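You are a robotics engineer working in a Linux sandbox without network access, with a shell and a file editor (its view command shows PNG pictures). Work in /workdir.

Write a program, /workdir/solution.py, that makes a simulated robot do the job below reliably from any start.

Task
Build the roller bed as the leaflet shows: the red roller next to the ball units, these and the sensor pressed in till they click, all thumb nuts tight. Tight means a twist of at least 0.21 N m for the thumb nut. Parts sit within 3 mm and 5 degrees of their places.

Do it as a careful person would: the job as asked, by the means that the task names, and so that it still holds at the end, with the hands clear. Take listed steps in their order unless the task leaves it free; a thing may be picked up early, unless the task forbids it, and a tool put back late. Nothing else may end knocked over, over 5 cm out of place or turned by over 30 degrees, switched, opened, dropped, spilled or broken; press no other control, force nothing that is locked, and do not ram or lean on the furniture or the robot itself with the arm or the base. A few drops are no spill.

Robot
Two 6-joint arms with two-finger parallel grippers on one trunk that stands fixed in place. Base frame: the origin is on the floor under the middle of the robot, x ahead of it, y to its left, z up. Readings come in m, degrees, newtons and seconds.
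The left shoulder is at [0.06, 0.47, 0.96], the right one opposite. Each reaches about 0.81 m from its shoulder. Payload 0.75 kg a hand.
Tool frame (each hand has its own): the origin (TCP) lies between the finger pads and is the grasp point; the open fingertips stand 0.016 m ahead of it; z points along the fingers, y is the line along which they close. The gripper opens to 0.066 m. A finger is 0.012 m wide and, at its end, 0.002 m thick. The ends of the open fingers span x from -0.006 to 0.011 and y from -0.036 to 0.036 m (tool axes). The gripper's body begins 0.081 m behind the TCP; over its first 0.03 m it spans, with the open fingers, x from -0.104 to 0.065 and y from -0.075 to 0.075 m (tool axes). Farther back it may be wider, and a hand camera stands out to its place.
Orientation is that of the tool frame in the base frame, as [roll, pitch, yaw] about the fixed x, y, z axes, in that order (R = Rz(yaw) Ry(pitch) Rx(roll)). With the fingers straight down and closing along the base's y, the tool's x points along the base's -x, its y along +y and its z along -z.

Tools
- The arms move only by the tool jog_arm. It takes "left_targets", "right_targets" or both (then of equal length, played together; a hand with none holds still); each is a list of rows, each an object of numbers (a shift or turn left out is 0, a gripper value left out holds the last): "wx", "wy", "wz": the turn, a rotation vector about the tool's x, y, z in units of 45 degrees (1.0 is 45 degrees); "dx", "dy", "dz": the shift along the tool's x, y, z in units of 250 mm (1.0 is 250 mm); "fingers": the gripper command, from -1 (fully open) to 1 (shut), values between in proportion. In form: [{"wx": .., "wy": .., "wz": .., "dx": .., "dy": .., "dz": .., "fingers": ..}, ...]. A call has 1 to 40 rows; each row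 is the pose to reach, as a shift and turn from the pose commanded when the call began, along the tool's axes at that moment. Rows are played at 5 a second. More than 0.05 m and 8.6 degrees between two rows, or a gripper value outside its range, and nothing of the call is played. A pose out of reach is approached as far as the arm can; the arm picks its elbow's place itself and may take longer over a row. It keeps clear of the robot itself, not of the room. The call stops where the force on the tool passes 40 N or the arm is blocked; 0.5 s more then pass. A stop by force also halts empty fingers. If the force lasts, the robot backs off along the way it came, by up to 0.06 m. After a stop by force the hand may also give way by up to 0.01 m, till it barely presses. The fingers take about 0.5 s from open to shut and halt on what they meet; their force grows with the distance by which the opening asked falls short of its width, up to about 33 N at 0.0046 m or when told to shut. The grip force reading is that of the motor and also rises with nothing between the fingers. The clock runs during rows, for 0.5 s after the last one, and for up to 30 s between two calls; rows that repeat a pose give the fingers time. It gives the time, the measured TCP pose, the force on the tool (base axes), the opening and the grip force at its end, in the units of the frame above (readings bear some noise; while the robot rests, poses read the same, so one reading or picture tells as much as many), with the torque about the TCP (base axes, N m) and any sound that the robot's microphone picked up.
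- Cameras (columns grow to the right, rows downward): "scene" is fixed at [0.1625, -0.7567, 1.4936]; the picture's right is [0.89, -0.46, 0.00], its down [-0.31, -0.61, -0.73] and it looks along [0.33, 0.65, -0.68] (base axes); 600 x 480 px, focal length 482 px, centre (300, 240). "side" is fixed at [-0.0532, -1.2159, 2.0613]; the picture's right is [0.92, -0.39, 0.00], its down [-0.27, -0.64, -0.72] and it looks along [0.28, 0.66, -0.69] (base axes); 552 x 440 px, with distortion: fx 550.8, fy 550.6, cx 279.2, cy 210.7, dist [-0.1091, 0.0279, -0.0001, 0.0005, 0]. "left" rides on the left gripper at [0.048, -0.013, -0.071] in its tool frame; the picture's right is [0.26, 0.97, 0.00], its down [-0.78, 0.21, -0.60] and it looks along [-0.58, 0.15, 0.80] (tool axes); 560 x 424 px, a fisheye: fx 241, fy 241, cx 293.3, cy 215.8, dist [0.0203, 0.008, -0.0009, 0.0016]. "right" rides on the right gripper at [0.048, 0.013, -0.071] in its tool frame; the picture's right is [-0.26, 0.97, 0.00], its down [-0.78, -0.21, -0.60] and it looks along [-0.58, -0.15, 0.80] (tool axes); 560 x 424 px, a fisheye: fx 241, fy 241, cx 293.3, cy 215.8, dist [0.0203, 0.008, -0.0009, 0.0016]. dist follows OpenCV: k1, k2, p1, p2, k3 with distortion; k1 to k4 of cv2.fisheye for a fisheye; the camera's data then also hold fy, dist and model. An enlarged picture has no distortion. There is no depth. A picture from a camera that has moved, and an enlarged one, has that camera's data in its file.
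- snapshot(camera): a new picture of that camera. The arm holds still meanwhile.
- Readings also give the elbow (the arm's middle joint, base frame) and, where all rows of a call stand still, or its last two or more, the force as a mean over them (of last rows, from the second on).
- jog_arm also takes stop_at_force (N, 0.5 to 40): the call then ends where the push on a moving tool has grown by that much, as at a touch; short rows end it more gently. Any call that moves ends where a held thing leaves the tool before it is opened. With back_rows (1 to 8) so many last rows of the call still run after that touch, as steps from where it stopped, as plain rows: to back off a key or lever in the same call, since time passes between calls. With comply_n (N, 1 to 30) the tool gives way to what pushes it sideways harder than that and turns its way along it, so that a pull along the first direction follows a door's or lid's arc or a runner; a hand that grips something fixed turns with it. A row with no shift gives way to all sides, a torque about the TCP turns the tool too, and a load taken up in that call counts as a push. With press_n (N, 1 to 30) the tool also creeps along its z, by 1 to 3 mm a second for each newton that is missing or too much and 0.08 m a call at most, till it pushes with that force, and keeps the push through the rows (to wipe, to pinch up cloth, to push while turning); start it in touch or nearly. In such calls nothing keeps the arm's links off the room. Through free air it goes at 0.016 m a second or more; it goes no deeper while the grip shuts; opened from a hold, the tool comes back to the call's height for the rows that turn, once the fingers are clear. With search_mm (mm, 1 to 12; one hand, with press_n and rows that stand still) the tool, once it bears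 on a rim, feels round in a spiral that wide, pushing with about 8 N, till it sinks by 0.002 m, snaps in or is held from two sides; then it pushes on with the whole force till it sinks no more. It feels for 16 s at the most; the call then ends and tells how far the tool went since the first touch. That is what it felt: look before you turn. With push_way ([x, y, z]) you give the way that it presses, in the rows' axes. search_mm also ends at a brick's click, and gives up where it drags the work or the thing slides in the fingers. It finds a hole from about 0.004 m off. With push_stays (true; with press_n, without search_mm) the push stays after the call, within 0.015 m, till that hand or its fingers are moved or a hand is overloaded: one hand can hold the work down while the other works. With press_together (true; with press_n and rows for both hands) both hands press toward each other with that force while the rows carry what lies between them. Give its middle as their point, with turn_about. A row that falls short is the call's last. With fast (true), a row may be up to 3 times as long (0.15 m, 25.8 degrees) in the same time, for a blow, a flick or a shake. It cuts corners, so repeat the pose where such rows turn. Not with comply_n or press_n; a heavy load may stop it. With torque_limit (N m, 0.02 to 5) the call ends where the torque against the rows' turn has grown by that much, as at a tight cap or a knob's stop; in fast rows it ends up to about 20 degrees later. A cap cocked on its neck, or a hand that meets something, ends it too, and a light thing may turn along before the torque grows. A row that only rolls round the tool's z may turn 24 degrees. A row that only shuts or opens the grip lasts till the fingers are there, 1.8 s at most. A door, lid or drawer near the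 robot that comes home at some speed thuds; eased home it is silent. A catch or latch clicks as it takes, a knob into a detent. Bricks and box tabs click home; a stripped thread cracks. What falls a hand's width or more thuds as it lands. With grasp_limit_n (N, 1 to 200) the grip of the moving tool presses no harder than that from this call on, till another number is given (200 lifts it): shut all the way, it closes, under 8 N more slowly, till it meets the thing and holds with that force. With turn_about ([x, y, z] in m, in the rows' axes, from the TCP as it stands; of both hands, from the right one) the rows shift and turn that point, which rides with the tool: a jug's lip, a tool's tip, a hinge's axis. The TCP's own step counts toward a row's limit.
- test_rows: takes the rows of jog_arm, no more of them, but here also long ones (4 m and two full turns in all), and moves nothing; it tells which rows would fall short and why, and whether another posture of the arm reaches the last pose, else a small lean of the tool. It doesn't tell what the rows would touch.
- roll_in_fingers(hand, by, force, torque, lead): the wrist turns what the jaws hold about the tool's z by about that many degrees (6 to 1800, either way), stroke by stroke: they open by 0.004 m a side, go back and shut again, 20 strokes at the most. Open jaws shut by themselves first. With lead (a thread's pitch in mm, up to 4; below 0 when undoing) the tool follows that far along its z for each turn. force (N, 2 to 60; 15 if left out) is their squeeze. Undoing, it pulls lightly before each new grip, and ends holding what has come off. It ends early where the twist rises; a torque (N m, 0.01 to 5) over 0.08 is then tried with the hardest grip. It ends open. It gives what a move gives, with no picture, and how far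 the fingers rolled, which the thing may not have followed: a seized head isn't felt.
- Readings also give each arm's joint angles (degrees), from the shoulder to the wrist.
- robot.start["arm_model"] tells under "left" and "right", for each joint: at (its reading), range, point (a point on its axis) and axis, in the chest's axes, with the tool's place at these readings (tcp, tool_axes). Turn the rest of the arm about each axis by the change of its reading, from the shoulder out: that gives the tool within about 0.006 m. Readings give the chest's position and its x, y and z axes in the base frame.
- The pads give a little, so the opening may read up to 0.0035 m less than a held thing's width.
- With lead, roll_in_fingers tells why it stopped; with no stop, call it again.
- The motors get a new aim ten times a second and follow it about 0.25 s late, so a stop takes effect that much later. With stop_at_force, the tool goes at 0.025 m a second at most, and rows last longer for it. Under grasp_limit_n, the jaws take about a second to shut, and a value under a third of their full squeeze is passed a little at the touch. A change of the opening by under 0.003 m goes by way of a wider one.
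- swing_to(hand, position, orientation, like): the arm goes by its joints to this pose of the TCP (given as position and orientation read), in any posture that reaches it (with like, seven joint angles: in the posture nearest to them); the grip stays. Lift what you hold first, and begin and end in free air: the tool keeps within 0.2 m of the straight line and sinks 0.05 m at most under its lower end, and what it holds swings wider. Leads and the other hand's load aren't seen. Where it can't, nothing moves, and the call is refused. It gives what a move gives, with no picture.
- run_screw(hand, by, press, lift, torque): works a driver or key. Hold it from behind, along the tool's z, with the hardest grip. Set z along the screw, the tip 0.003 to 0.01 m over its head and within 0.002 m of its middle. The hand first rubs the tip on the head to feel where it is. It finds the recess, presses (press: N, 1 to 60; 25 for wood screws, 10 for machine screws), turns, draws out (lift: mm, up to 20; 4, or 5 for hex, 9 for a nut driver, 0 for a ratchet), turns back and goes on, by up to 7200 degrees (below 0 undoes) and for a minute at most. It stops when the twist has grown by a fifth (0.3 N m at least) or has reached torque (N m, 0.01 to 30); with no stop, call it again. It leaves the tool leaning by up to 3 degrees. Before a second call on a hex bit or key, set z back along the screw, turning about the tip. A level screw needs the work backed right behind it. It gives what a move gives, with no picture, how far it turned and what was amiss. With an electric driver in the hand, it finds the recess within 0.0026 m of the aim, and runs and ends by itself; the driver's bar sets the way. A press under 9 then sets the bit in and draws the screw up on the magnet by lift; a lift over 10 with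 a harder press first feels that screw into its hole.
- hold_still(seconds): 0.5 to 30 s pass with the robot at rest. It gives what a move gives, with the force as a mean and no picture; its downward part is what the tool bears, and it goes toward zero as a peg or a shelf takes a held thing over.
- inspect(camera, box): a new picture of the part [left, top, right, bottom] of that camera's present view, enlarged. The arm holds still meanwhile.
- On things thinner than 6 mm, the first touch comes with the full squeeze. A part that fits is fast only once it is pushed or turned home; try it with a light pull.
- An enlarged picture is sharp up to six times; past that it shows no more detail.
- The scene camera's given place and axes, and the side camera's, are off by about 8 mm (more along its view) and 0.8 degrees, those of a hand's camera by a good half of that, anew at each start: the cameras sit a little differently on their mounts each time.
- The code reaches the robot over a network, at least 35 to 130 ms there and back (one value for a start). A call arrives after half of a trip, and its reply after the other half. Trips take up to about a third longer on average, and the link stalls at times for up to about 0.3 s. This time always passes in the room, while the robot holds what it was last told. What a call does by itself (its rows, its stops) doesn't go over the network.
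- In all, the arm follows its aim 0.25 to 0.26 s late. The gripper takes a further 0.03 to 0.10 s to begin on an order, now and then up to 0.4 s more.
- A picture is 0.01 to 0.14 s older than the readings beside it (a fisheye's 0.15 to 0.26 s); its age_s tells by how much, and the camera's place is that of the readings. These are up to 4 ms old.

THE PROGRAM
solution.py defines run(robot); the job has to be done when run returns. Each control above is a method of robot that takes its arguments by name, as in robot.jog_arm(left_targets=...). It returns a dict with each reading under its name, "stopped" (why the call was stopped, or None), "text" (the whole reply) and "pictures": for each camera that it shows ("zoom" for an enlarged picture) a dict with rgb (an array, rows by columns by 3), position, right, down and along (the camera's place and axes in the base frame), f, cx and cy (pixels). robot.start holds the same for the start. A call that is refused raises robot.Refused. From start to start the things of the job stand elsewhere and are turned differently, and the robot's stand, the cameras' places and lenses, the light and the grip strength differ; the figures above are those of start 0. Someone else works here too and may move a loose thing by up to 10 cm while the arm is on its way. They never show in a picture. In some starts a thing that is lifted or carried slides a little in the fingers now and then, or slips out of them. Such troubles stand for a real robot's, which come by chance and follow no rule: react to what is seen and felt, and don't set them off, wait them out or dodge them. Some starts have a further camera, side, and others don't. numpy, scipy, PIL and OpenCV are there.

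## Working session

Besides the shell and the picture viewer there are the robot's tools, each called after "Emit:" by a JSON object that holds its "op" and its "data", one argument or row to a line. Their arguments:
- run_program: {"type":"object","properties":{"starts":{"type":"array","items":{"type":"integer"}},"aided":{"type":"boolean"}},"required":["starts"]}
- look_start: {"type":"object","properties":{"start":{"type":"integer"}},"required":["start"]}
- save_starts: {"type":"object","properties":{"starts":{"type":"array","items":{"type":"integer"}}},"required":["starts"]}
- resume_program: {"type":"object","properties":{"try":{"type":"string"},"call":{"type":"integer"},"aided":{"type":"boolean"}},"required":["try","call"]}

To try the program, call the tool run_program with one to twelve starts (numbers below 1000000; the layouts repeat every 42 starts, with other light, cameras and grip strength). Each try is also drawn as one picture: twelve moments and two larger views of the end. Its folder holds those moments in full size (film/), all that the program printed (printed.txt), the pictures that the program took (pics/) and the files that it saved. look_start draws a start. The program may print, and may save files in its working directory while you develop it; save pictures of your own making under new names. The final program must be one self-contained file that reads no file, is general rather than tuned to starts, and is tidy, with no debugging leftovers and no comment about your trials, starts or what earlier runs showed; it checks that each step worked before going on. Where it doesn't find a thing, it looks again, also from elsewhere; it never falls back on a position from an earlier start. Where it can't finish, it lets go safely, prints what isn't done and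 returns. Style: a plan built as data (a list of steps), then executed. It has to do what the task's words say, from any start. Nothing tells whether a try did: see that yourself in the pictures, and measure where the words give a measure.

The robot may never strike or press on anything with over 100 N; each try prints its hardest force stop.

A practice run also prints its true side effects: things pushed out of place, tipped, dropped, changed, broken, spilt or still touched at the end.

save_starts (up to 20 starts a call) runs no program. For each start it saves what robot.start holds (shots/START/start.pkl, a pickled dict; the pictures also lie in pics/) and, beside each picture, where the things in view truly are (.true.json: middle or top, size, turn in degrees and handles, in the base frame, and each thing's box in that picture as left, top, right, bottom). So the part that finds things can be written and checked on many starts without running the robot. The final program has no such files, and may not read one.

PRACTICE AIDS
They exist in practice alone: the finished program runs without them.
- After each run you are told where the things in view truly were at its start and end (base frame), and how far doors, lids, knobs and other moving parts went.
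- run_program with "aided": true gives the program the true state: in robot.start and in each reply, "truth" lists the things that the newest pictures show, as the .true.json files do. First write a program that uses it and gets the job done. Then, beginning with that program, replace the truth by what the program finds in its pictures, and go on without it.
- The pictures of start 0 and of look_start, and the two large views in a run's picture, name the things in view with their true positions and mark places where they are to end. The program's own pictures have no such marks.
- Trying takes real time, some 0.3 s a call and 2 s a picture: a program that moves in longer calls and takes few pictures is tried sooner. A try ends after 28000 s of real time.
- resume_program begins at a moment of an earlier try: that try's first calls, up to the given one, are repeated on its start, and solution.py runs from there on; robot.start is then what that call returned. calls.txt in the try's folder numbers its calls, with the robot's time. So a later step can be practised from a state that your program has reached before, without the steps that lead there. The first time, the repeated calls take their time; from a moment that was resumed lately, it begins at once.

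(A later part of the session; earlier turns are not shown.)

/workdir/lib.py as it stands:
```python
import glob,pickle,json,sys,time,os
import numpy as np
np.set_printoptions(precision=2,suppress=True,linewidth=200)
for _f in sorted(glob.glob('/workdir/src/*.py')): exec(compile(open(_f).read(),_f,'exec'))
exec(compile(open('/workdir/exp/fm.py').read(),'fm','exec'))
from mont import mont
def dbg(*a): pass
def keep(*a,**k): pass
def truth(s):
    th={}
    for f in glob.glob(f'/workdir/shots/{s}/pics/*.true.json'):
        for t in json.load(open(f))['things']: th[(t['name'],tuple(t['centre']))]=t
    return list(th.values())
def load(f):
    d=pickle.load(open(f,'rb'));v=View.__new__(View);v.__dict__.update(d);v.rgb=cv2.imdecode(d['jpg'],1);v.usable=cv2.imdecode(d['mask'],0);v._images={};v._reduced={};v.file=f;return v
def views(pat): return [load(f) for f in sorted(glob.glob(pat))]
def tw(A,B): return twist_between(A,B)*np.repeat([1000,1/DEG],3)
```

Emit:
{"op": "run_program", "data": {
  "starts": [336,337,338,339,341,346,347,351,352,354,362,363]
}}

```text
start 336: the program ran to its end; ended at 2323 s after 1266 calls; force stops 0; side effects: none; picture: runs/028_start336/film.png
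truly, at the start (base frame, m): steel roller middle [0.46, 0.42, 0.761], turned -75.0 degrees; steel roller middle [0.473, 0.372, 0.761], turned -75.0 degrees; steel roller middle [0.498, 0.275, 0.761], turned -75.0 degrees; steel roller middle [0.678, 0.194, 0.756], turned 52.0 degrees; brake roller middle [0.485, 0.323, 0.761], turned -75.0 degrees; guide rail middle [0.385, -0.053, 0.747], turned -94.0 degrees; guide rail middle [0.457, -0.044, 0.747], turned -93.0 degrees; ball unit middle [0.617, -0.34, 0.76], turned -90.0 degrees; ball unit middle [0.616, -0.46, 0.76], turned -90.0 degrees; pallet sensor middle [0.616, -0.4, 0.758], turned -90.0 degrees; thumb nut middle [0.436, -0.266, 0.749], turned 23.0 degrees; thumb nut middle [0.562, -0.362, 0.764], turned -6.0 degrees; thumb nut middle [0.404, -0.34, 0.749], turned -97.0 degrees; thumb nut middle [0.462, -0.502, 0.749], turned 39.0 degrees; roller rest middle [0.485, 0.323, 0.745], turned -75.0 degrees; nut board middle [0.581, -0.399, 0.748], turned -90.0 degrees
truly, at the end (base frame, m): steel roller middle [0.576, 0.094, 0.778], turned 90.0 degrees; steel roller middle [0.575, 0.042, 0.778], turned 90.0 degrees; steel roller middle [0.575, -0.01, 0.778], turned 90.0 degrees; steel roller middle [0.574, -0.062, 0.778], turned -90.0 degrees; brake roller middle [0.575, -0.114, 0.778], turned -90.0 degrees; guide rail middle [0.648, -0.03, 0.792], turned -90.0 degrees; guide rail middle [0.503, -0.03, 0.792], turned -90.0 degrees; ball unit middle [0.611, -0.17, 0.779], turned -75.0 degrees; ball unit middle [0.539, -0.17, 0.779], turned -68.0 degrees; pallet sensor middle [0.575, -0.17, 0.777], turned -68.0 degrees; thumb nut middle [0.647, 0.12, 0.807], turned 65.0 degrees; thumb nut middle [0.647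, -0.18, 0.807], turned 31.0 degrees; thumb nut middle [0.503, 0.12, 0.807], turned 152.0 degrees; thumb nut middle [0.503, -0.18, 0.807], turned 35.0 degrees; roller rest middle [0.485, 0.326, 0.745], turned -75.0 degrees; nut board middle [0.581, -0.399, 0.748], turned -90.0 degrees
lay in steel roller 1: the steel roller is not under the hand
The roller bed is built.

start 337: the program ran to its end; ended at 2296 s after 1278 calls; force stops 0; side effects: none; picture: runs/028_start337/film.png
truly, at the start (base frame, m): steel roller middle [0.625, 0.507, 0.756], turned -43.0 degrees; steel roller middle [0.613, 0.333, 0.761], turned -108.0 degrees; steel roller middle [0.582, 0.238, 0.761], turned -108.0 degrees; steel roller middle [0.566, 0.191, 0.761], turned -108.0 degrees; brake roller middle [0.597, 0.286, 0.761], turned -108.0 degrees; guide rail middle [0.374, 0.029, 0.747], turned -89.0 degrees; guide rail middle [0.449, 0.021, 0.747], turned -85.0 degrees; ball unit middle [0.735, -0.211, 0.755], turned 149.0 degrees; ball unit middle [0.538, -0.43, 0.76], turned -88.0 degrees; pallet sensor middle [0.708, -0.334, 0.753], turned 31.0 degrees; thumb nut middle [0.44, -0.25, 0.749], turned 16.0 degrees; thumb nut middle [0.41, -0.357, 0.754], turned 103.0 degrees; thumb nut middle [0.438, -0.396, 0.764], turned -174.0 degrees; thumb nut middle [0.472, -0.494, 0.749], turned 121.0 degrees; roller rest middle [0.597, 0.286, 0.745], turned -108.0 degrees
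truly, at the end (base frame, m): steel roller middle [0.576, 0.094, 0.778], turned -90.0 degrees; steel roller middle [0.576, 0.042, 0.778], turned -90.0 degrees; steel roller middle [0.575, -0.01, 0.778], turned -90.0 degrees; steel roller middle [0.576, -0.062, 0.778], turned -90.0 degrees; brake roller middle [0.575, -0.114, 0.778], turned -90.0 degrees; guide rail middle [0.648, -0.03, 0.792], turned -90.0 degrees; guide rail middle [0.503, -0.03, 0.792], turned -90.0 degrees; ball unit middle [0.611, -0.17, 0.779], turned 104.0 degrees; ball unit middle [0.539, -0.17, 0.779], turned -81.0 degrees; pallet sensor middle [0.575, -0.17, 0.777], turned 46.0 degrees; thumb nut middle [0.647, 0.12, 0.807], turned 10.0 degrees; thumb nut middle [0.647, -0.18, 0.807], turned -150.0 degrees; thumb nut middle [0.503, 0.12, 0.807], turned -159.0 degrees; thumb nut middle [0.503, -0.18, 0.807], turned -144.0 degrees; nut board middle [0.501, -0.371, 0.748], turned -88.0 degrees
The roller bed is built.

start 338: the program ran to its end; ended at 2257 s after 1162 calls; force stops 0; side effects: none; picture: runs/028_start338/film.png
truly, at the start (base frame, m): steel roller middle [0.439, 0.407, 0.756], turned -127.0 degrees; steel roller middle [0.449, 0.247, 0.761], turned -85.0 degrees; steel roller middle [0.458, 0.147, 0.761], turned -85.0 degrees; steel roller middle [0.352, 0.08, 0.758], turned 93.0 degrees; brake roller middle [0.453, 0.197, 0.761], turned -85.0 degrees; guide rail middle [0.285, -0.148, 0.747], turned -91.0 degrees; guide rail middle [0.342, -0.213, 0.747], turned 84.0 degrees; ball unit middle [0.509, -0.368, 0.76], turned -76.0 degrees; ball unit middle [0.375, -0.491, 0.755], turned -30.0 degrees; pallet sensor middle [0.524, -0.426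, 0.758], turned -76.0 degrees; thumb nut middle [0.279, -0.37, 0.749], turned 26.0 degrees; thumb nut middle [0.3, -0.448, 0.749], turned -105.0 degrees; thumb nut middle [0.507, -0.491, 0.764], turned -44.0 degrees; thumb nut middle [0.393, -0.545, 0.749], turned 60.0 degrees; roller rest middle [0.453, 0.197, 0.745], turned -85.0 degrees; nut board middle [0.49, -0.435, 0.748], turned -76.0 degrees
truly, at the end (base frame, m): steel roller middle [0.474, -0.006, 0.778], turned 90.0 degrees; steel roller middle [0.475, -0.057, 0.778], turned 90.0 degrees; steel roller middle [0.475, -0.11, 0.778], turned 90.0 degrees; steel roller middle [0.476, -0.162, 0.778], turned -90.0 degrees; brake roller middle [0.475, -0.214, 0.778], turned -90.0 degrees; guide rail middle [0.548, -0.13, 0.792], turned -90.0 degrees; guide rail middle [0.403, -0.13, 0.792], turned 90.0 degrees; ball unit middle [0.511, -0.27, 0.779], turned -91.0 degrees; ball unit middle [0.439, -0.27, 0.779], turned 0.0 degrees; pallet sensor middle [0.475, -0.27, 0.777], turned -60.0 degrees; thumb nut middle [0.547, 0.02, 0.807], turned -149.0 degrees; thumb nut middle [0.403, 0.02, 0.807], turned 144.0 degrees; thumb nut middle [0.547, -0.28, 0.807], turned -55.0 degrees; thumb nut middle [0.403, -0.28, 0.807], turned -132.0 degrees; nut board middle [0.49, -0.435, 0.748], turned -76.0 degrees
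The roller bed is built.

start 339: the program ran to its end; ended at 2062 s after 1091 calls; force stops 0; side effects: none; picture: runs/028_start339/film.png
truly, at the start (base frame, m): steel roller middle [0.466, 0.677, 0.756], turned -104.0 degrees; steel roller middle [0.462, 0.496, 0.761], turned -99.0 degrees; steel roller middle [0.447, 0.397, 0.761], turned -99.0 degrees; steel roller middle [0.439, 0.348, 0.761], turned -99.0 degrees; brake roller middle [0.293, 0.369, 0.756], turned -150.0 degrees; guide rail middle [0.26, 0.085, 0.747], turned -89.0 degrees; guide rail middle [0.336, 0.109, 0.747], turned 76.0 degrees; ball unit middle [0.516, -0.188, 0.76], turned -93.0 degrees; ball unit middle [0.582, -0.353, 0.755], turned -45.0 degrees; pallet sensor middle [0.513, -0.248, 0.758], turned -93.0 degrees; thumb nut middle [0.418, -0.175, 0.764], turned -94.0 degrees; thumb nut middle [0.32, -0.254, 0.749], turned -47.0 degrees; thumb nut middle [0.482, -0.306, 0.764], turned -39.0 degrees; thumb nut middle [0.466, -0.362, 0.752], turned -120.0 degrees; roller rest middle [0.455, 0.447, 0.745], turned -99.0 degrees; nut board middle [0.478, -0.246, 0.748], turned -93.0 degrees
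truly, at the end (base frame, m): steel roller middle [0.476, 0.194, 0.778], turned -90.0 degrees; steel roller middle [0.474, 0.142, 0.778], turned -90.0 degrees; steel roller middle [0.474, 0.09, 0.778], turned -90.0 degrees; steel roller middle [0.475, 0.038, 0.778], turned -90.0 degrees; brake roller middle [0.474, -0.013, 0.778], turned 90.0 degrees; guide rail middle [0.547, 0.07, 0.792], turned -90.0 degrees; guide rail middle [0.403, 0.07, 0.792], turned 90.0 degrees; ball unit middle [0.511, -0.07, 0.779], turned -101.0 degrees; ball unit middle [0.439, -0.07, 0.779], turned -37.0 degrees; pallet sensor middle [0.475, -0.07, 0.777], turned -71.0 degrees; thumb nut middle [0.547, 0.22, 0.807], turned -83.0 degrees; thumb nut middle [0.403, 0.22, 0.807], turned -42.0 degrees; thumb nut middle [0.547, -0.08, 0.807], turned -14.0 degrees; thumb nut middle [0.403, -0.08, 0.807], turned -15.0 degrees; roller rest middle [0.454, 0.447, 0.745], turned -99.0 degrees; nut board middle [0.478, -0.246, 0.748], turned -93.0 degrees
lay in the red roller: stopped in row 8 (left hand): the held thing left the tool; the commanded pose is now the measured one
lay in steel roller 3: the steel roller has left the fingers
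The roller bed is built.

start 341: the program ran to its end; ended at 1979 s after 1031 calls; force stops 0; side effects: none; picture: runs/028_start341/film.png
truly, at the start (base frame, m): steel roller middle [0.507, 0.427, 0.756], turned -50.0 degrees; steel roller middle [0.327, 0.279, 0.761], turned -85.0 degrees; steel roller middle [0.336, 0.18, 0.761], turned -85.0 degrees; steel roller middle [0.34, 0.13, 0.761], turned -85.0 degrees; brake roller middle [0.332, 0.229, 0.761], turned -85.0 degrees; guide rail middle [0.284, -0.168, 0.747], turned -88.0 degrees; guide rail middle [0.353, -0.11, 0.747], turned -87.0 degrees; ball unit middle [0.569, -0.373, 0.755], turned -88.0 degrees; ball unit middle [0.607, -0.458, 0.755], turned -114.0 degrees; pallet sensor middle [0.524, -0.311, 0.753], turned -26.0 degrees; thumb nut middle [0.414, -0.276, 0.754], turned 1.0 degrees; thumb nut middle [0.4, -0.373, 0.764], turned -90.0 degrees; thumb nut middle [0.349, -0.394, 0.749], turned -89.0 degrees; thumb nut middle [0.329, -0.485, 0.749], turned 168.0 degrees; roller rest middle [0.332, 0.229, 0.745], turned -85.0 degrees; nut board middle [0.435, -0.4, 0.748], turned -90.0 degrees
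truly, at the end (base frame, m): steel roller middle [0.476, 0.044, 0.778], turned -90.0 degrees; steel roller middle [0.475, -0.008, 0.778], turned 90.0 degrees; steel roller middle [0.474, -0.06, 0.778], turned 90.0 degrees; steel roller middle [0.476, -0.112, 0.778], turned -90.0 degrees; brake roller middle [0.476, -0.164, 0.778], turned -90.0 degrees; guide rail middle [0.547, -0.08, 0.792], turned -90.0 degrees; guide rail middle [0.403, -0.08, 0.792], turned -90.0 degrees; ball unit middle [0.511, -0.22, 0.779], turned -80.0 degrees; ball unit middle [0.439, -0.22, 0.779], turned -91.0 degrees; pallet sensor middle [0.475, -0.22, 0.777], turned 3.0 degrees; thumb nut middle [0.547, 0.07, 0.807], turned 173.0 degrees; thumb nut middle [0.547, -0.23, 0.807], turned -120.0 degrees; thumb nut middle [0.403, 0.07, 0.807], turned 143.0 degrees; thumb nut middle [0.403, -0.23, 0.807], turned 176.0 degrees; nut board middle [0.435, -0.4, 0.748], turned -90.0 degrees; roller rest middle [0.332, 0.23, 0.745], turned -85.0 degrees
The roller bed is built.

start 346: the program ran to its end; ended at 3847 s after 1354 calls; force stops 2, the hardest at 40 N; side effects: none; picture: runs/028_start346/film.png
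truly, at the start (base frame, m): steel roller middle [0.572, 0.469, 0.756], turned -95.0 degrees; steel roller middle [0.526, 0.279, 0.761], turned -85.0 degrees; steel roller middle [0.534, 0.179, 0.761], turned -85.0 degrees; steel roller middle [0.538, 0.129, 0.761], turned -85.0 degrees; brake roller middle [0.53, 0.229, 0.761], turned -85.0 degrees; guide rail middle [0.381, -0.086, 0.747], turned -90.0 degrees; guide rail middle [0.429, -0.062, 0.747], turned -90.0 degrees; ball unit middle [0.607, -0.287, 0.752], turned -10.0 degrees; ball unit middle [0.643, -0.488, 0.76], turned -75.0 degrees; pallet sensor middle [0.628, -0.43, 0.758], turned -75.0 degrees; thumb nut middle [0.393, -0.304, 0.749], turned 171.0 degrees; thumb nut middle [0.589, -0.386, 0.764], turned 114.0 degrees; thumb nut middle [0.504, -0.467, 0.749], turned 179.0 degrees; thumb nut middle [0.405, -0.451, 0.749], turned 111.0 degrees; roller rest middle [0.53, 0.229, 0.745], turned -85.0 degrees
truly, at the end (base frame, m): steel roller middle [0.576, 0.044, 0.778], turned -90.0 degrees; steel roller middle [0.574, -0.008, 0.778], turned 90.0 degrees; steel roller middle [0.574, -0.06, 0.778], turned -90.0 degrees; steel roller middle [0.575, -0.112, 0.778], turned -90.0 degrees; brake roller middle [0.576, -0.164, 0.778], turned -90.0 degrees; guide rail middle [0.647, -0.08, 0.792], turned -90.0 degrees; guide rail middle [0.648, -0.08, 0.806], turned -90.0 degrees; ball unit middle [0.611, -0.22, 0.779], turned 157.0 degrees; ball unit middle [0.539, -0.22, 0.779], turned -54.0 degrees; pallet sensor middle [0.575, -0.22, 0.777], turned -54.0 degrees; thumb nut middle [0.393, -0.304, 0.749], turned 171.0 degrees; thumb nut middle [0.589, -0.386, 0.764], turned 114.0 degrees; thumb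 nut middle [0.504, -0.467, 0.749], turned 179.0 degrees; thumb nut middle [0.405, -0.451, 0.749], turned 111.0 degrees; nut board middle [0.594, -0.439, 0.748], turned -75.0 degrees
lay in steel roller 2: stopped in row 1 (left hand): the held thing left the tool; the commanded pose is now the measured one
put on the far guide rail: stopped in row 4 (left hand): the force on the tool passed its limit at 40 N (the readings are from after the stop); the commanded pose is now the measured one
put on the far guide rail: stopped in row 12 (left hand): the force on the tool passed its limit at 40 N (the readings are from after the stop); the commanded pose is now the measured one
put on the far guide rail: the guide rail is not under the hand
put on the far guide rail: the guide rail is not under the hand
put on the far guide rail: the guide rail is not under the hand
put on the far guide rail: the guide rail is not under the hand
put on the far guide rail: the guide rail is not under the hand
put on the far guide rail: the guide rail is not under the hand
put on the far guide rail: the guide rail is not under the hand
put on the far guide rail: no guide rail is to be found
Not done: put on the far guide rail; put on the near guide rail; tighten the far left thumb nut; tighten the far right thumb nut; tighten the near left thumb nut; tighten the near right thumb nut

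start 347: the program ran to its end; ended at 2097 s after 1139 calls; force stops 0; side effects: none; picture: runs/028_start347/film.png
truly, at the start (base frame, m): steel roller middle [0.419, 0.478, 0.758], turned 52.0 degrees; steel roller middle [0.448, 0.375, 0.761], turned -90.0 degrees; steel roller middle [0.621, 0.339, 0.756], turned -53.0 degrees; steel roller middle [0.449, 0.225, 0.761], turned -90.0 degrees; brake roller middle [0.449, 0.325, 0.761], turned -90.0 degrees; guide rail middle [0.306, -0.166, 0.747], turned 83.0 degrees; guide rail middle [0.384, 0.017, 0.747], turned -95.0 degrees; ball unit middle [0.579, -0.207, 0.755], turned 36.0 degrees; ball unit middle [0.505, -0.334, 0.76], turned -81.0 degrees; pallet sensor middle [0.646, -0.374, 0.753], turned -43.0 degrees; thumb nut middle [0.382, -0.215, 0.764], turned 61.0 degrees; thumb nut middle [0.442, -0.222, 0.764], turned 5.0 degrees; thumb nut middle [0.459, -0.364, 0.764], turned -114.0 degrees; thumb nut middle [0.487, -0.439, 0.749], turned -43.0 degrees; nut board middle [0.462, -0.28, 0.748], turned -81.0 degrees; roller rest middle [0.449, 0.325, 0.745], turned -90.0 degrees
truly, at the end (base frame, m): steel roller middle [0.524, 0.145, 0.778], turned 90.0 degrees; steel roller middle [0.526, 0.092, 0.778], turned -90.0 degrees; steel roller middle [0.526, 0.04, 0.778], turned -90.0 degrees; steel roller middle [0.525, -0.012, 0.778], turned 90.0 degrees; brake roller middle [0.524, -0.063, 0.778], turned 90.0 degrees; guide rail middle [0.597, 0.02, 0.792], turned 90.0 degrees; guide rail middle [0.453, 0.02, 0.792], turned -90.0 degrees; ball unit middle [0.561, -0.12, 0.779], turned 28.0 degrees; ball unit middle [0.489, -0.12, 0.779], turned -74.0 degrees;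 pallet sensor middle [0.525, -0.12, 0.777], turned -14.0 degrees; thumb nut middle [0.597, -0.13, 0.807], turned -63.0 degrees; thumb nut middle [0.597, 0.17, 0.807], turned 8.0 degrees; thumb nut middle [0.453, 0.17, 0.807], turned -83.0 degrees; thumb nut middle [0.453, -0.13, 0.807], turned -51.0 degrees; roller rest middle [0.449, 0.325, 0.745], turned -90.0 degrees; nut board middle [0.462, -0.28, 0.748], turned -81.0 degrees
The roller bed is built.

start 351: the program ran to its end; ended at 1969 s after 1024 calls; force stops 0; side effects: none; picture: runs/028_start351/film.png
truly, at the start (base frame, m): steel roller middle [0.359, 0.486, 0.761], turned -79.0 degrees; steel roller middle [0.369, 0.437, 0.761], turned -79.0 degrees; steel roller middle [0.636, 0.317, 0.756], turned -175.0 degrees; steel roller middle [0.397, 0.29, 0.761], turned -79.0 degrees; brake roller middle [0.378, 0.388, 0.761], turned -79.0 degrees; guide rail middle [0.283, -0.111, 0.747], turned 90.0 degrees; guide rail middle [0.338, 0.048, 0.747], turned -95.0 degrees; ball unit middle [0.58, -0.232, 0.755], turned -28.0 degrees; ball unit middle [0.535, -0.403, 0.755], turned -106.0 degrees; pallet sensor middle [0.589, -0.319, 0.753], turned -13.0 degrees; thumb nut middle [0.4, -0.169, 0.764], turned -90.0 degrees; thumb nut middle [0.4, -0.223, 0.764], turned -90.0 degrees; thumb nut middle [0.346, -0.306, 0.749], turned -11.0 degrees; thumb nut middle [0.396, -0.416, 0.749], turned -64.0 degrees; nut board middle [0.435, -0.25, 0.748], turned -90.0 degrees; roller rest middle [0.378, 0.388, 0.745], turned -79.0 degrees
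truly, at the end (base frame, m): steel roller middle [0.476, 0.194, 0.778], turned -90.0 degrees; steel roller middle [0.475, 0.142, 0.778], turned -90.0 degrees; steel roller middle [0.475, 0.09, 0.778], turned -90.0 degrees; steel roller middle [0.476, 0.038, 0.778], turned -90.0 degrees; brake roller middle [0.474, -0.014, 0.778], turned 90.0 degrees; guide rail middle [0.547, 0.069, 0.792], turned 90.0 degrees; guide rail middle [0.403, 0.07, 0.792], turned -90.0 degrees; ball unit middle [0.511, -0.07, 0.779], turned -28.0 degrees; ball unit middle [0.439, -0.07, 0.779], turned -91.0 degrees; pallet sensor middle [0.475, -0.07, 0.777], turned 15.0 degrees; thumb nut middle [0.547, 0.22, 0.807], turned -64.0 degrees; thumb nut middle [0.547, -0.08, 0.807], turned -63.0 degrees; thumb nut middle [0.403, 0.22, 0.807], turned 38.0 degrees; thumb nut middle [0.403, -0.08, 0.807], turned -61.0 degrees; roller rest middle [0.378, 0.389, 0.745], turned -79.0 degrees; nut board middle [0.435, -0.25, 0.748], turned -90.0 degrees
The roller bed is built.

start 352: the program ran to its end; ended at 2059 s after 1054 calls; force stops 0; side effects: none; picture: runs/028_start352/film.png
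truly, at the start (base frame, m): steel roller middle [0.436, 0.541, 0.756], turned -71.0 degrees; steel roller middle [0.393, 0.381, 0.761], turned -88.0 degrees; steel roller middle [0.686, 0.275, 0.756], turned -41.0 degrees; steel roller middle [0.399, 0.231, 0.761], turned -88.0 degrees; brake roller middle [0.395, 0.331, 0.761], turned -88.0 degrees; guide rail middle [0.281, 0.028, 0.747], turned -93.0 degrees; guide rail middle [0.333, -0.001, 0.747], turned -90.0 degrees; ball unit middle [0.493, -0.224, 0.76], turned -69.0 degrees; ball unit middle [0.537, -0.336, 0.76], turned -69.0 degrees; pallet sensor middle [0.515, -0.28, 0.758], turned -69.0 degrees; thumb nut middle [0.457, -0.174, 0.749], turned -163.0 degrees; thumb nut middle [0.314, -0.234, 0.749], turned 125.0 degrees; thumb nut middle [0.286, -0.318, 0.749], turned 126.0 degrees; thumb nut middle [0.487, -0.423, 0.749], turned 135.0 degrees; roller rest middle [0.395, 0.331, 0.745], turned -88.0 degrees; nut board middle [0.483, -0.293, 0.748], turned -69.0 degrees
truly, at the end (base frame, m): steel roller middle [0.475, 0.144, 0.778], turned -90.0 degrees; steel roller middle [0.476, 0.092, 0.778], turned -90.0 degrees; steel roller middle [0.476, 0.04, 0.778], turned -90.0 degrees; steel roller middle [0.474, -0.012, 0.778], turned 90.0 degrees; brake roller middle [0.474, -0.064, 0.778], turned 90.0 degrees; guide rail middle [0.547, 0.021, 0.792], turned -90.0 degrees; guide rail middle [0.403, 0.02, 0.792], turned -90.0 degrees; ball unit middle [0.511, -0.12, 0.779], turned -76.0 degrees; ball unit middle [0.439, -0.12, 0.779], turned -61.0 degrees; pallet sensor middle [0.475, -0.12, 0.777], turned -54.0 degrees; thumb nut middle [0.547, 0.17, 0.807], turned 141.0 degrees; thumb nut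 middle [0.547, -0.13, 0.807], turned -63.0 degrees; thumb nut middle [0.403, 0.17, 0.807], turned -117.0 degrees; thumb nut middle [0.403, -0.13, 0.807], turned -151.0 degrees; roller rest middle [0.395, 0.331, 0.745], turned -88.0 degrees; nut board middle [0.483, -0.293, 0.748], turned -69.0 degrees
The roller bed is built.

start 354: the program ran to its end; ended at 2330 s after 1276 calls; force stops 0; side effects: none; picture: runs/028_start354/film.png
truly, at the start (base frame, m): steel roller middle [0.571, 0.549, 0.756], turned -110.0 degrees; steel roller middle [0.544, 0.422, 0.761], turned -90.0 degrees; steel roller middle [0.42, 0.345, 0.756], turned -167.0 degrees; steel roller middle [0.544, 0.272, 0.761], turned -90.0 degrees; brake roller middle [0.544, 0.372, 0.761], turned -90.0 degrees; guide rail middle [0.389, -0.17, 0.747], turned -90.0 degrees; guide rail middle [0.453, 0.017, 0.747], turned -94.0 degrees; ball unit middle [0.532, -0.173, 0.755], turned 36.0 degrees; ball unit middle [0.591, -0.374, 0.76], turned -96.0 degrees; pallet sensor middle [0.598, -0.314, 0.758], turned -96.0 degrees; thumb nut middle [0.491, -0.199, 0.749], turned -25.0 degrees; thumb nut middle [0.414, -0.324, 0.749], turned 140.0 degrees; thumb nut middle [0.484, -0.397, 0.764], turned -36.0 degrees; thumb nut middle [0.411, -0.412, 0.749], turned -18.0 degrees; nut board middle [0.563, -0.311, 0.748], turned -96.0 degrees
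truly, at the end (base frame, m): steel roller middle [0.575, 0.144, 0.778], turned -90.0 degrees; steel roller middle [0.576, 0.092, 0.778], turned 90.0 degrees; steel roller middle [0.575, 0.04, 0.778], turned 90.0 degrees; steel roller middle [0.575, -0.012, 0.778], turned -90.0 degrees; brake roller middle [0.576, -0.064, 0.778], turned 90.0 degrees; guide rail middle [0.647, 0.019, 0.792], turned -90.0 degrees; guide rail middle [0.503, 0.02, 0.792], turned -90.0 degrees; ball unit middle [0.611, -0.12, 0.779], turned -18.0 degrees; ball unit middle [0.539, -0.12, 0.779], turned -81.0 degrees; pallet sensor middle [0.575, -0.12, 0.777], turned -74.0 degrees; thumb nut middle [0.647, 0.17, 0.807], turned -37.0 degrees; thumb nut middle [0.647, -0.13, 0.807], turned 27.0 degrees; thumb nut middle [0.503, 0.17, 0.807], turned -12.0 degrees; thumb nut middle [0.503, -0.13, 0.807], turned -31.0 degrees; roller rest middle [0.544, 0.372, 0.745], turned -90.0 degrees; nut board middle [0.563, -0.311, 0.748], turned -96.0 degrees
lay in steel roller 1: stopped in row 5 (left hand): the held thing left the tool; the commanded pose is now the measured one
tighten the far left thumb nut: the thumb nut is not under the hand
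The roller bed is built.

start 362: the program ran to its end; ended at 2226 s after 1062 calls; force stops 0; side effects: none; picture: runs/028_start362/film.png
truly, at the start (base frame, m): steel roller middle [0.383, 0.422, 0.761], turned -63.0 degrees; steel roller middle [0.406, 0.377, 0.761], turned -63.0 degrees; steel roller middle [0.451, 0.288, 0.761], turned -63.0 degrees; steel roller middle [0.481, 0.164, 0.756], turned -89.0 degrees; brake roller middle [0.429, 0.333, 0.761], turned -63.0 degrees; guide rail middle [0.239, -0.305, 0.747], turned -93.0 degrees; guide rail middle [0.251, 0.044, 0.747], turned -88.0 degrees; ball unit middle [0.458, -0.261, 0.76], turned -79.0 degrees; ball unit middle [0.462, -0.483, 0.755], turned 126.0 degrees; pallet sensor middle [0.47, -0.32, 0.758], turned -79.0 degrees; thumb nut middle [0.35, -0.251, 0.764], turned -171.0 degrees; thumb nut middle [0.292, -0.352, 0.749], turned -21.0 degrees; thumb nut middle [0.286, -0.407, 0.749], turned 141.0 degrees; thumb nut middle [0.336, -0.489, 0.749], turned -76.0 degrees; roller rest middle [0.429, 0.333, 0.745], turned -63.0 degrees; leaflet middle [0.672, 0.061, 0.873], turned -90.0 degrees
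truly, at the end (base frame, m): steel roller middle [0.424, 0.094, 0.778], turned -90.0 degrees; steel roller middle [0.426, 0.042, 0.778], turned -90.0 degrees; steel roller middle [0.425, -0.01, 0.778], turned -90.0 degrees; steel roller middle [0.424, -0.062, 0.778], turned -90.0 degrees; brake roller middle [0.425, -0.113, 0.778], turned 90.0 degrees; guide rail middle [0.353, -0.03, 0.792], turned -90.0 degrees; guide rail middle [0.498, -0.03, 0.792], turned -90.0 degrees; ball unit middle [0.461, -0.17, 0.779], turned -101.0 degrees; ball unit middle [0.389, -0.17, 0.779], turned -165.0 degrees; pallet sensor middle [0.425, -0.17, 0.777], turned -57.0 degrees; thumb nut middle [0.497, 0.12, 0.807], turned 75.0 degrees; thumb nut middle [0.497, -0.18, 0.807], turned -57.0 degrees; thumb nut middle [0.353, 0.12, 0.807], turned 16.0 degrees; thumb nut middle [0.353, -0.18, 0.807], turned -67.0 degrees; nut board middle [0.435, -0.327, 0.748], turned -79.0 degrees; roller rest middle [0.428, 0.334, 0.745], turned -63.0 degrees
press in the near ball unit: the ball unit has missed its hole
put on the far guide rail: there is no room to grip the rail
put on the near guide rail: the guide rail is not under the hand
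put on the near guide rail: the guide rail is not under the hand
The roller bed is built.

start 363: the program ran to its end; ended at 3867 s after 2327 calls; force stops 0; side effects: none; picture: runs/028_start363/film.png
truly, at the start (base frame, m): steel roller middle [0.594, 0.463, 0.756], turned -149.0 degrees; steel roller middle [0.553, 0.299, 0.761], turned -86.0 degrees; steel roller middle [0.559, 0.199, 0.761], turned -86.0 degrees; steel roller middle [0.562, 0.149, 0.761], turned -86.0 degrees; brake roller middle [0.556, 0.249, 0.761], turned -86.0 degrees; guide rail middle [0.444, -0.076, 0.747], turned -90.0 degrees; guide rail middle [0.498, -0.058, 0.747], turned -88.0 degrees; ball unit middle [0.659, -0.311, 0.76], turned -76.0 degrees; ball unit middle [0.562, -0.562, 0.755], turned -21.0 degrees; pallet sensor middle [0.673, -0.369, 0.758], turned -76.0 degrees; thumb nut middle [0.53, -0.274, 0.754], turned 1.0 degrees; thumb nut middle [0.606, -0.42, 0.764], turned -161.0 degrees; thumb nut middle [0.469, -0.46, 0.749], turned 49.0 degrees; thumb nut middle [0.624, -0.487, 0.764], turned 23.0 degrees; roller rest middle [0.556, 0.249, 0.745], turned -86.0 degrees
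truly, at the end (base frame, m): steel roller middle [0.625, 0.044, 0.778], turned -90.0 degrees; steel roller middle [0.626, -0.008, 0.778], turned -90.0 degrees; steel roller middle [0.624, -0.06, 0.778], turned -90.0 degrees; steel roller middle [0.625, -0.112, 0.778], turned -90.0 degrees; brake roller middle [0.625, -0.164, 0.778], turned -90.0 degrees; guide rail middle [0.697, -0.081, 0.792], turned -90.0 degrees; guide rail middle [0.553, -0.08, 0.792], turned -90.0 degrees; ball unit middle [0.661, -0.22, 0.779], turned -70.0 degrees; ball unit middle [0.589, -0.22, 0.779], turned 9.0 degrees; pallet sensor middle [0.625, -0.22, 0.777], turned -61.0 degrees; thumb nut middle [0.697, 0.07, 0.807], turned 86.0 degrees; thumb nut middle [0.697, -0.23, 0.807], turned 140.0 degrees; thumb nut middle [0.553, 0.07, 0.807], turned 147.0 degrees; thumb nut middle [0.553, -0.23, 0.807], turned 12.0 degrees
tighten the far left thumb nut: the nut does not come tight
tighten the far left thumb nut: the nut does not come tight
tighten the far left thumb nut: the nut does not come tight
tighten the far left thumb nut: the nut does not come tight
tighten the far left thumb nut: the nut does not come tight
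The roller bed is built.
```

```bash
cd /workdir; grep -n "STEP put on the far" runs/028_start346/log.txt | head -3; awk '/STEP put on the far/{f=1} f' runs/028_start346/log.txt | sed -E 's/ +/ /g' | cut -c1-170 | grep -v "rail grip" | head -90
```

```text
243:[405 869 222] STEP put on the far guide rail
299:[536 1182 377] STEP put on the far guide rail
355:[674 1507 560] STEP put on the far guide rail
[405 869 222] STEP put on the far guide rail
[408 879 222] study guide rail 1.00 1.00 1.00 [ 0.37 0.02 -0.03] [-0.01 -0. 1. ]
[409 879 223] sight right doubt 1.5 score 0.66 n 775 [3.]
[409 879 226] stopovers [21.74 10.46 6.5 4.84 3.94] [ 0. 14.37 13.47 13.91 17.51] -0.01
[412 896 231] close left guide rail 0.98 n 125 [-0.85 -0.71 -1.52 -0.21 2.36 0.22]
[413 896 231] close right guide rail 0.96 n 132 [-0.47 -0.98 0.92 -0.11 -1.39 0.02]
[419 905 231] at grip [ 0.56 0.5 -0.26] [ 0.03 -0.37 -0.23]
[420 907 231] shut [19.4, 19.0]
[423 910 231] in hand left guide rail 0.98 n 105 [-0.25 -0.66 0.92 -0.19 -0.55 0.02]
[424 910 231] in hand right guide rail 0.88 n 80 [-0.89 0.17 1.62 0.93 -0.23 0.55]
[432 933 232] study guide rail 1.00 1.00 0.98 [ 1.99 0.64 -2.28] [-0.01 -0.01 1. ]
[433 933 232] sight right doubt 1.5 score 0.68 n 936 [2.]
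[433 933 232] stopovers [9.8] [0.] 0.07200000000000001
[436 944 233] close left guide rail 0.96 n 162 [ 0.13 -0.6 -0.52 0.35 -0.63 0.1 ]
[437 944 233] close right guide rail 0.99 n 125 [-1.08 -0.04 -0.44 0. -0.17 0.09]
[440 950 233] at grip [0.28 0.08 0.5 ] [0.48 0.67 0.46]
[441 951 233] shut [23.5, 20.0]
[444 954 233] in hand left guide rail 0.94 n 214 [ 0.94 0.84 1.18 -0.22 -0.4 -1.27]
[445 954 233] in hand right guide rail 0.92 n 83 [ 6.38 1.4 3. 0.73 0.1 -2.82]
[449 960 233] sight left doubt 1.5 score 0.72 n 164 [5.]
[450 960 233] in hand left guide rail 0.97 n 192 [-0.53 0.14 0.73 -0.26 -0.2 -0.18]
[451 960 233] sight right doubt 1.6 score 0.83 n 313 [5.]
[452 960 234] in hand right guide rail 0.86 n 83 [-1.26 0.02 -1.65 -0.62 0.3 0.43]
[466 981 234] hover [ 0.43 -1.6 1.49] [-0.11 -2.04 -0.89] []
[467 984 234] lowered [ 0.19 0.01 -23.54] [ -0.44 -0.09 -17.34] [ 4. -2.2 -0.1] [-10.1 -2.5 -1.8]
[470 988 234] hover [ 0.39 0.15 -2.96] [ 0.17 -0.05 2.77] []
[471 991 234] lowered [-0.31 0.51 -8.54] [-0.91 0.21 -7.08] [ 3. -2.4 -0.1] [5.1 0.4 0.2]
[472 992 234] down [-0.58 0.42 -4.27] [-0.89 0.54 -0.55] [0.5 0.6 5. ] [-12.4 -2.8 0.7]
[474 996 234] STOPPED jog_arm stopped in row 4 (left hand): the force on the tool passed its limit at 40 N (the readings are from after the stop); the commanded pose is n
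[474 996 234] TROUBLE stopped in row 4 (left hand): the force on the tool passed its limit at 40 N (the readings are from after the stop); the commanded pose is now the m
[523 1172 375] sight right doubt 1.4 score 0.63 n 747 [1.]
[524 1172 375] seated? red roller 0.73 [-0.05 0.9 -0.61] 0.2
[526 1174 376] sight right doubt 1.4 score 0.58 n 808 [1.]
[527 1174 376] seated? steel roller 0.66 [-0.06 -1.63 0.5 ] 0.9
[529 1177 376] sight right doubt 1.4 score 0.53 n 861 [8.]
[530 1177 376] seated? steel roller 0.72 [ 0.13 -2.09 0.3 ] 1.1
[532 1180 376] sight right doubt 1.4 score 0.51 n 718 [5.]
[533 1180 377] seated? steel roller 0.75 [ 0.05 -1.02 0.27] 1.0
[535 1182 377] sight right doubt 1.5 score 0.52 n 528 [1.]
[536 1182 377] seated? steel roller 0.56 [-0.2 1.72 -1.04] 0.3
[536 1182 377] STEP put on the far guide rail
[538 1185 377] study guide rail 0.99 1.00 0.93 [ 0.37 0.53 -1.68] [-0.01 0. 1. ]
[539 1185 377] sight right doubt 1.5 score 0.62 n 903 [0.]
[539 1185 380] stopovers [15.42 9.84 5.92 4.39 3.62] [ 0. 14.39 13.47 13.92 17.52] 0.07200000000000001
[542 1204 383] close left guide rail 0.98 n 109 [-1.55 -0.39 -2.05 0.36 -0.38 0.12]
[543 1204 383] close right guide rail 0.98 n 121 [-0.8 -1.01 -1.56 -0.36 1.69 0.09]
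[547 1211 383] at grip [-0.29 -0.7 0.52] [ 0.59 -0.05 -0.13]
[548 1213 383] shut [23.7, 20.299999999999997]
[551 1216 384] in hand left guide rail 0.96 n 100 [ 5.3 -1.21 2.33 -0.05 0.02 1.65]
[552 1216 384] in hand right guide rail 0.99 n 99 [ 5.92 0.34 -1.81 -1.2 0.2 -1.94]
[556 1225 384] sight left doubt 1.6 score 0.66 n 267 [4.]
[557 1225 384] in hand left guide rail 0.98 n 108 [-3.23 -0.1 -0.28 0.18 -0. -1.25]
[558 1225 384] sight right doubt 1.6 score 0.86 n 265 [14.]
[559 1225 384] in hand right guide rail 1.00 n 103 [-1.82 0.01 0.47 0.31 0.96 0.47]
[569 1240 384] hover [-0.72 0.07 -0.12] [-0.55 -0.04 -0.71] []
[570 1242 384] lowered [ -3.27 0.35 -27.84] [ -0.68 1. -18.79] [-3.9 2. 1.8] [-8.9 -3.6 -1.2]
[571 1244 384] pushed [ -2.72 0.11 -27.59] [ -0.26 0.86 -17.74] [ 6. -0.7 6.9] [6.2 1.3 1.1]
[573 1245 384] sight left doubt 1.5 score 0.52 n 317 [1.]
[574 1245 385] in hand left guide rail 0.96 n 107 [ 1.43 -0.12 -2.56 0.98 -0.12 0.48]
[577 1250 385] hover [ 0.42 -0.08 -0.47] []
[579 1259 385] rubbed [ -2.26 -0.14 -27.83] [ -0.26 0.85 -17.74] [4.5 0.1 3.4] [6.2 1.3 1.1]
[580 1261 385] lowered [ -4.24 -0.03 -27.83] [ -0.82 1.71 -17.89] [-2.4 3.1 2.9] [ 0.4 -0.4 -0.6]
[581 1263 385] pushed [ -4.28 -0.09 -27.76] [ -0.25 1.47 -15.73] [-5.9 4.5 7.9] [-1. -0.8 0.1]
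[583 1265 385] sight left doubt 1.5 score 0.66 n 320 [28.]
[584 1265 385] in hand left guide rail 0.97 n 111 [-1.27 -0.75 -2.67 0.88 -0.13 -0.6 ]
[598 1285 385] hover [-0.25 0.37 -0.68] []
[600 1294 385] rubbed [ 1.87 -2.26 -16.93] [ -0.24 1.47 -15.73] [ 6. -3. -2.3] [-1. -0.8 0.1]
[601 1296 385] lowered [ 0.11 -1.41 -17.94] [ 0.47 1.53 -14.93] [ 8.3 -3.6 -1.6] [ 2.9 0.3 -2.2]
[604 1300 385] hover [ 0.15 -1.07 0.03] [-0.75 1.74 0.34] []
[605 1302 385] lowered [ -0.93 -1.26 -14.98] [ -2.13 1.9 -14.43] [-6.1 8.8 10.7] [-5.9 -3.9 7.9]
[606 1304 385] pushed [ -1.06 -1.18 -14.9 ] [ -2.23 1.93 -14.28] [-9.2 8.7 13.1] [-8.1 -4.8 10.8]
[609 1309 385] hover [ 0.5 -1.61 0.9 ] [-0.34 1.48 0.26] []
[611 1313 385] STOPPED jog_arm stopped in row 12 (left hand): the force on the tool passed its limit at 40 N (the readings are from after the stop); the commanded pose is
[611 1313 385] TROUBLE stopped in row 12 (left hand): the force on the tool passed its limit at 40 N (the readings are from after the stop); the commanded pose is now the
[661 1498 559] sight right doubt 1.4 score 0.64 n 743 [3.]
[662 1498 559] seated? red roller 0.69 [-0.01 0.88 -0.65] 0.2
[664 1500 559] sight right doubt 1.4 score 0.57 n 810 [1.]
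[665 1500 559] seated? steel roller 0.65 [-0.32 -1.45 0.32] 1.1
[667 1502 559] sight right doubt 1.4 score 0.53 n 851 [1.]
[668 1502 559] seated? steel roller 0.73 [-0.12 -1.67 0.11] 1.2
[670 1505 560] sight right doubt 1.4 score 0.49 n 717 [1.]
[671 1505 560] seated? steel roller 0.73 [ 0.03 -1.34 0.21] 1.0
[673 1507 560] sight right doubt 1.4 score 0.50 n 545 [1.]
[674 1507 560] seated? steel roller 0.53 [0.98 1.75 0.39] 1.2
[674 1507 560] STEP put on the far guide rail
[716 1638 696] stock guide rail 0.44 [ 500.9 -133. 792. ] 1.0
[718 1673 699] study guide rail 0.45 1.00 0.99 [-7.63 -1.1 3.67] [-0.01 0. 1. ]
[720 1679 703] study guide rail 0.54 1.00 0.99 [-9.47 6.9 1.87] [-0.02 0. 1. ]
[722 1688 707] study guide rail 0.66 1.00 1.00 [-2.73 -6.73 6.05] [-0. 0. 1.]
[723 1688 708] sight right doubt 1.5 score 0.53 n 762 [0.]
```

```bash
cd /workdir && awk '/STEP put on the far/{f=1} f' runs/028_start346/log.txt | sed -E 's/ +/ /g' | cut -c1-170 | grep  "rail grip" | sed -n '1,22p' | awk '!s[$0]++'; sed -n '470,478p' runs/028_start346/calls.txt | cut -c1-260; cat sc.py | head -30; ls runs/028_start346/v | wc -l
```

```text
[409 879 223] rail grip left {'x': 155, 'l': 50, 'f': 0, 's': 25, 'c': 0, 'h': 0} 17.8
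[409 879 223] rail grip right {'x': 155, 'l': 35, 'f': 180, 's': 8, 'c': 0, 'h': 0} 3.9
[409 879 223] rail grip left {'x': 155, 'l': 45, 'f': 180, 's': 15, 'c': 0, 'h': 0} 7.5
[409 879 223] rail grip right {'x': 125, 'l': 25, 'f': 0, 's': 0, 'c': 0, 'h': 0} 3.0
[409 879 224] rail grip left {'x': 155, 'l': 40, 'f': 180, 's': 8, 'c': 0, 'h': 0} 4.7
[409 879 224] rail grip right {'x': 125, 'l': 10, 'f': 0, 's': 0, 'c': 0, 'h': 0} 1.8
[409 879 224] rail grip left {'x': 155, 'l': 35, 'f': 180, 's': 0, 'c': 0, 'h': 0} 3.3
[409 879 224] rail grip right {'x': 140, 'l': 0, 'f': 0, 's': 0, 'c': 0, 'h': 0} 1.5
[409 879 225] rail grip left {'x': 155, 'l': 20, 'f': 0, 's': 0, 'c': 0, 'h': 0} 2.4
[409 879 226] rail grip right {'x': 125, 'l': 10, 'f': 0, 's': 0, 'c': 0, 'h': 0} 1.6
[409 879 230] rail grip left {'x': 155, 'l': 35, 'f': 180, 's': 0, 'c': 0, 'h': 0} 3.3
[409 879 231] rail grip right {'x': 140, 'l': 0, 'f': 0, 's': 0, 'c': 0, 'h': 0} 1.5
[433 933 232] rail grip left {'x': 156, 'l': 15, 'f': 0, 's': 0, 'c': 35, 'h': 0} 6.8
[433 933 232] rail grip right {'x': 155, 'l': 30, 'f': 0, 's': 8, 'c': 0, 'h': 0} 3.0
[539 1185 377] rail grip left {'x': 155, 'l': 45, 'f': 180, 's': 25, 'c': 0, 'h': 0} 11.6
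[539 1185 377] rail grip right {'x': 155, 'l': 30, 'f': 180, 's': 8, 'c': 0, 'h': 0} 3.8
[539 1185 378] rail grip left {'x': 155, 'l': 45, 'f': 180, 's': 15, 'c': 0, 'h': 0} 7.2
[539 1185 378] rail grip right {'x': 125, 'l': 25, 'f': 0, 's': 0, 'c': 0, 'h': 0} 2.7
[539 1185 378] rail grip left {'x': 155, 'l': 40, 'f': 180, 's': 8, 'c': 0, 'h': 0} 4.4
[539 1185 378] rail grip right {'x': 125, 'l': 10, 'f': 0, 's': 0, 'c': 0, 'h': 0} 1.5
470 988.3 s jog_arm
471 990.9 s jog_arm
472 992.5 s jog_arm
473 994.3 s jog_arm
474 995.6 s jog_arm
475 997.4 s jog_arm
476 999.6 s jog_arm
477 1000.5 s swing_to
478 1005.9 s jog_arm
"""sc.py out cols size run:start:call,call : kept views by call number"""
from lib import *
out,cols,size=sys.argv[1],int(sys.argv[2]),int(sys.argv[3]);ims=[]
for p in sys.argv[4:]:
    r,s,n=p.split(':');want=[int(k) for k in n.split(',')]
    for f in sorted(glob.glob(f'runs/{r}_start{s}/v/*')):
        if pickle.load(open(f,'rb'))['call'] in want:
            v=load(f);it=[(globals()[k].shape,T) for k,T in getattr(v,'items',[])]
            im=draw(v,it if not os.environ.get('RAW') else [],size/v.rgb.shape[1]);cv2.putText(im,s+' '+os.path.basename(v.file)[:-4]+' c%d'%v.call,(3,12),0,0.4,(255,255,0));ims.append(im)
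mont(ims,out,cols)
531
```

```bash
cd /workdir && ls runs/028_start346/ runs/028_start346/film; ls runs/028_start346/pics | wc -l;  ls runs/028_start346/pics | sed -n '1,6p'; ./py sc.py tmp/a.png 3 480 028:346:436,444,449,450,452,523; df -h . | tail -1
```

```text
runs/028_start346/:
calls.txt
film
film.png
log.txt
pics
printed.txt
solution.py
v

runs/028_start346/film:
00_0s.png
01_64s.png
02_193s.png
03_317s.png
04_498s.png
05_795s.png
06_1234s.png
07_1537s.png
08_1904s.png
09_2394s.png
10_3290s.png
11_3847s.png
1086
000_left.json
000_left.png
000_right.json
000_right.png
000_scene.json
000_scene.png
/dev/vda        252G   10G   72G  13% /
```

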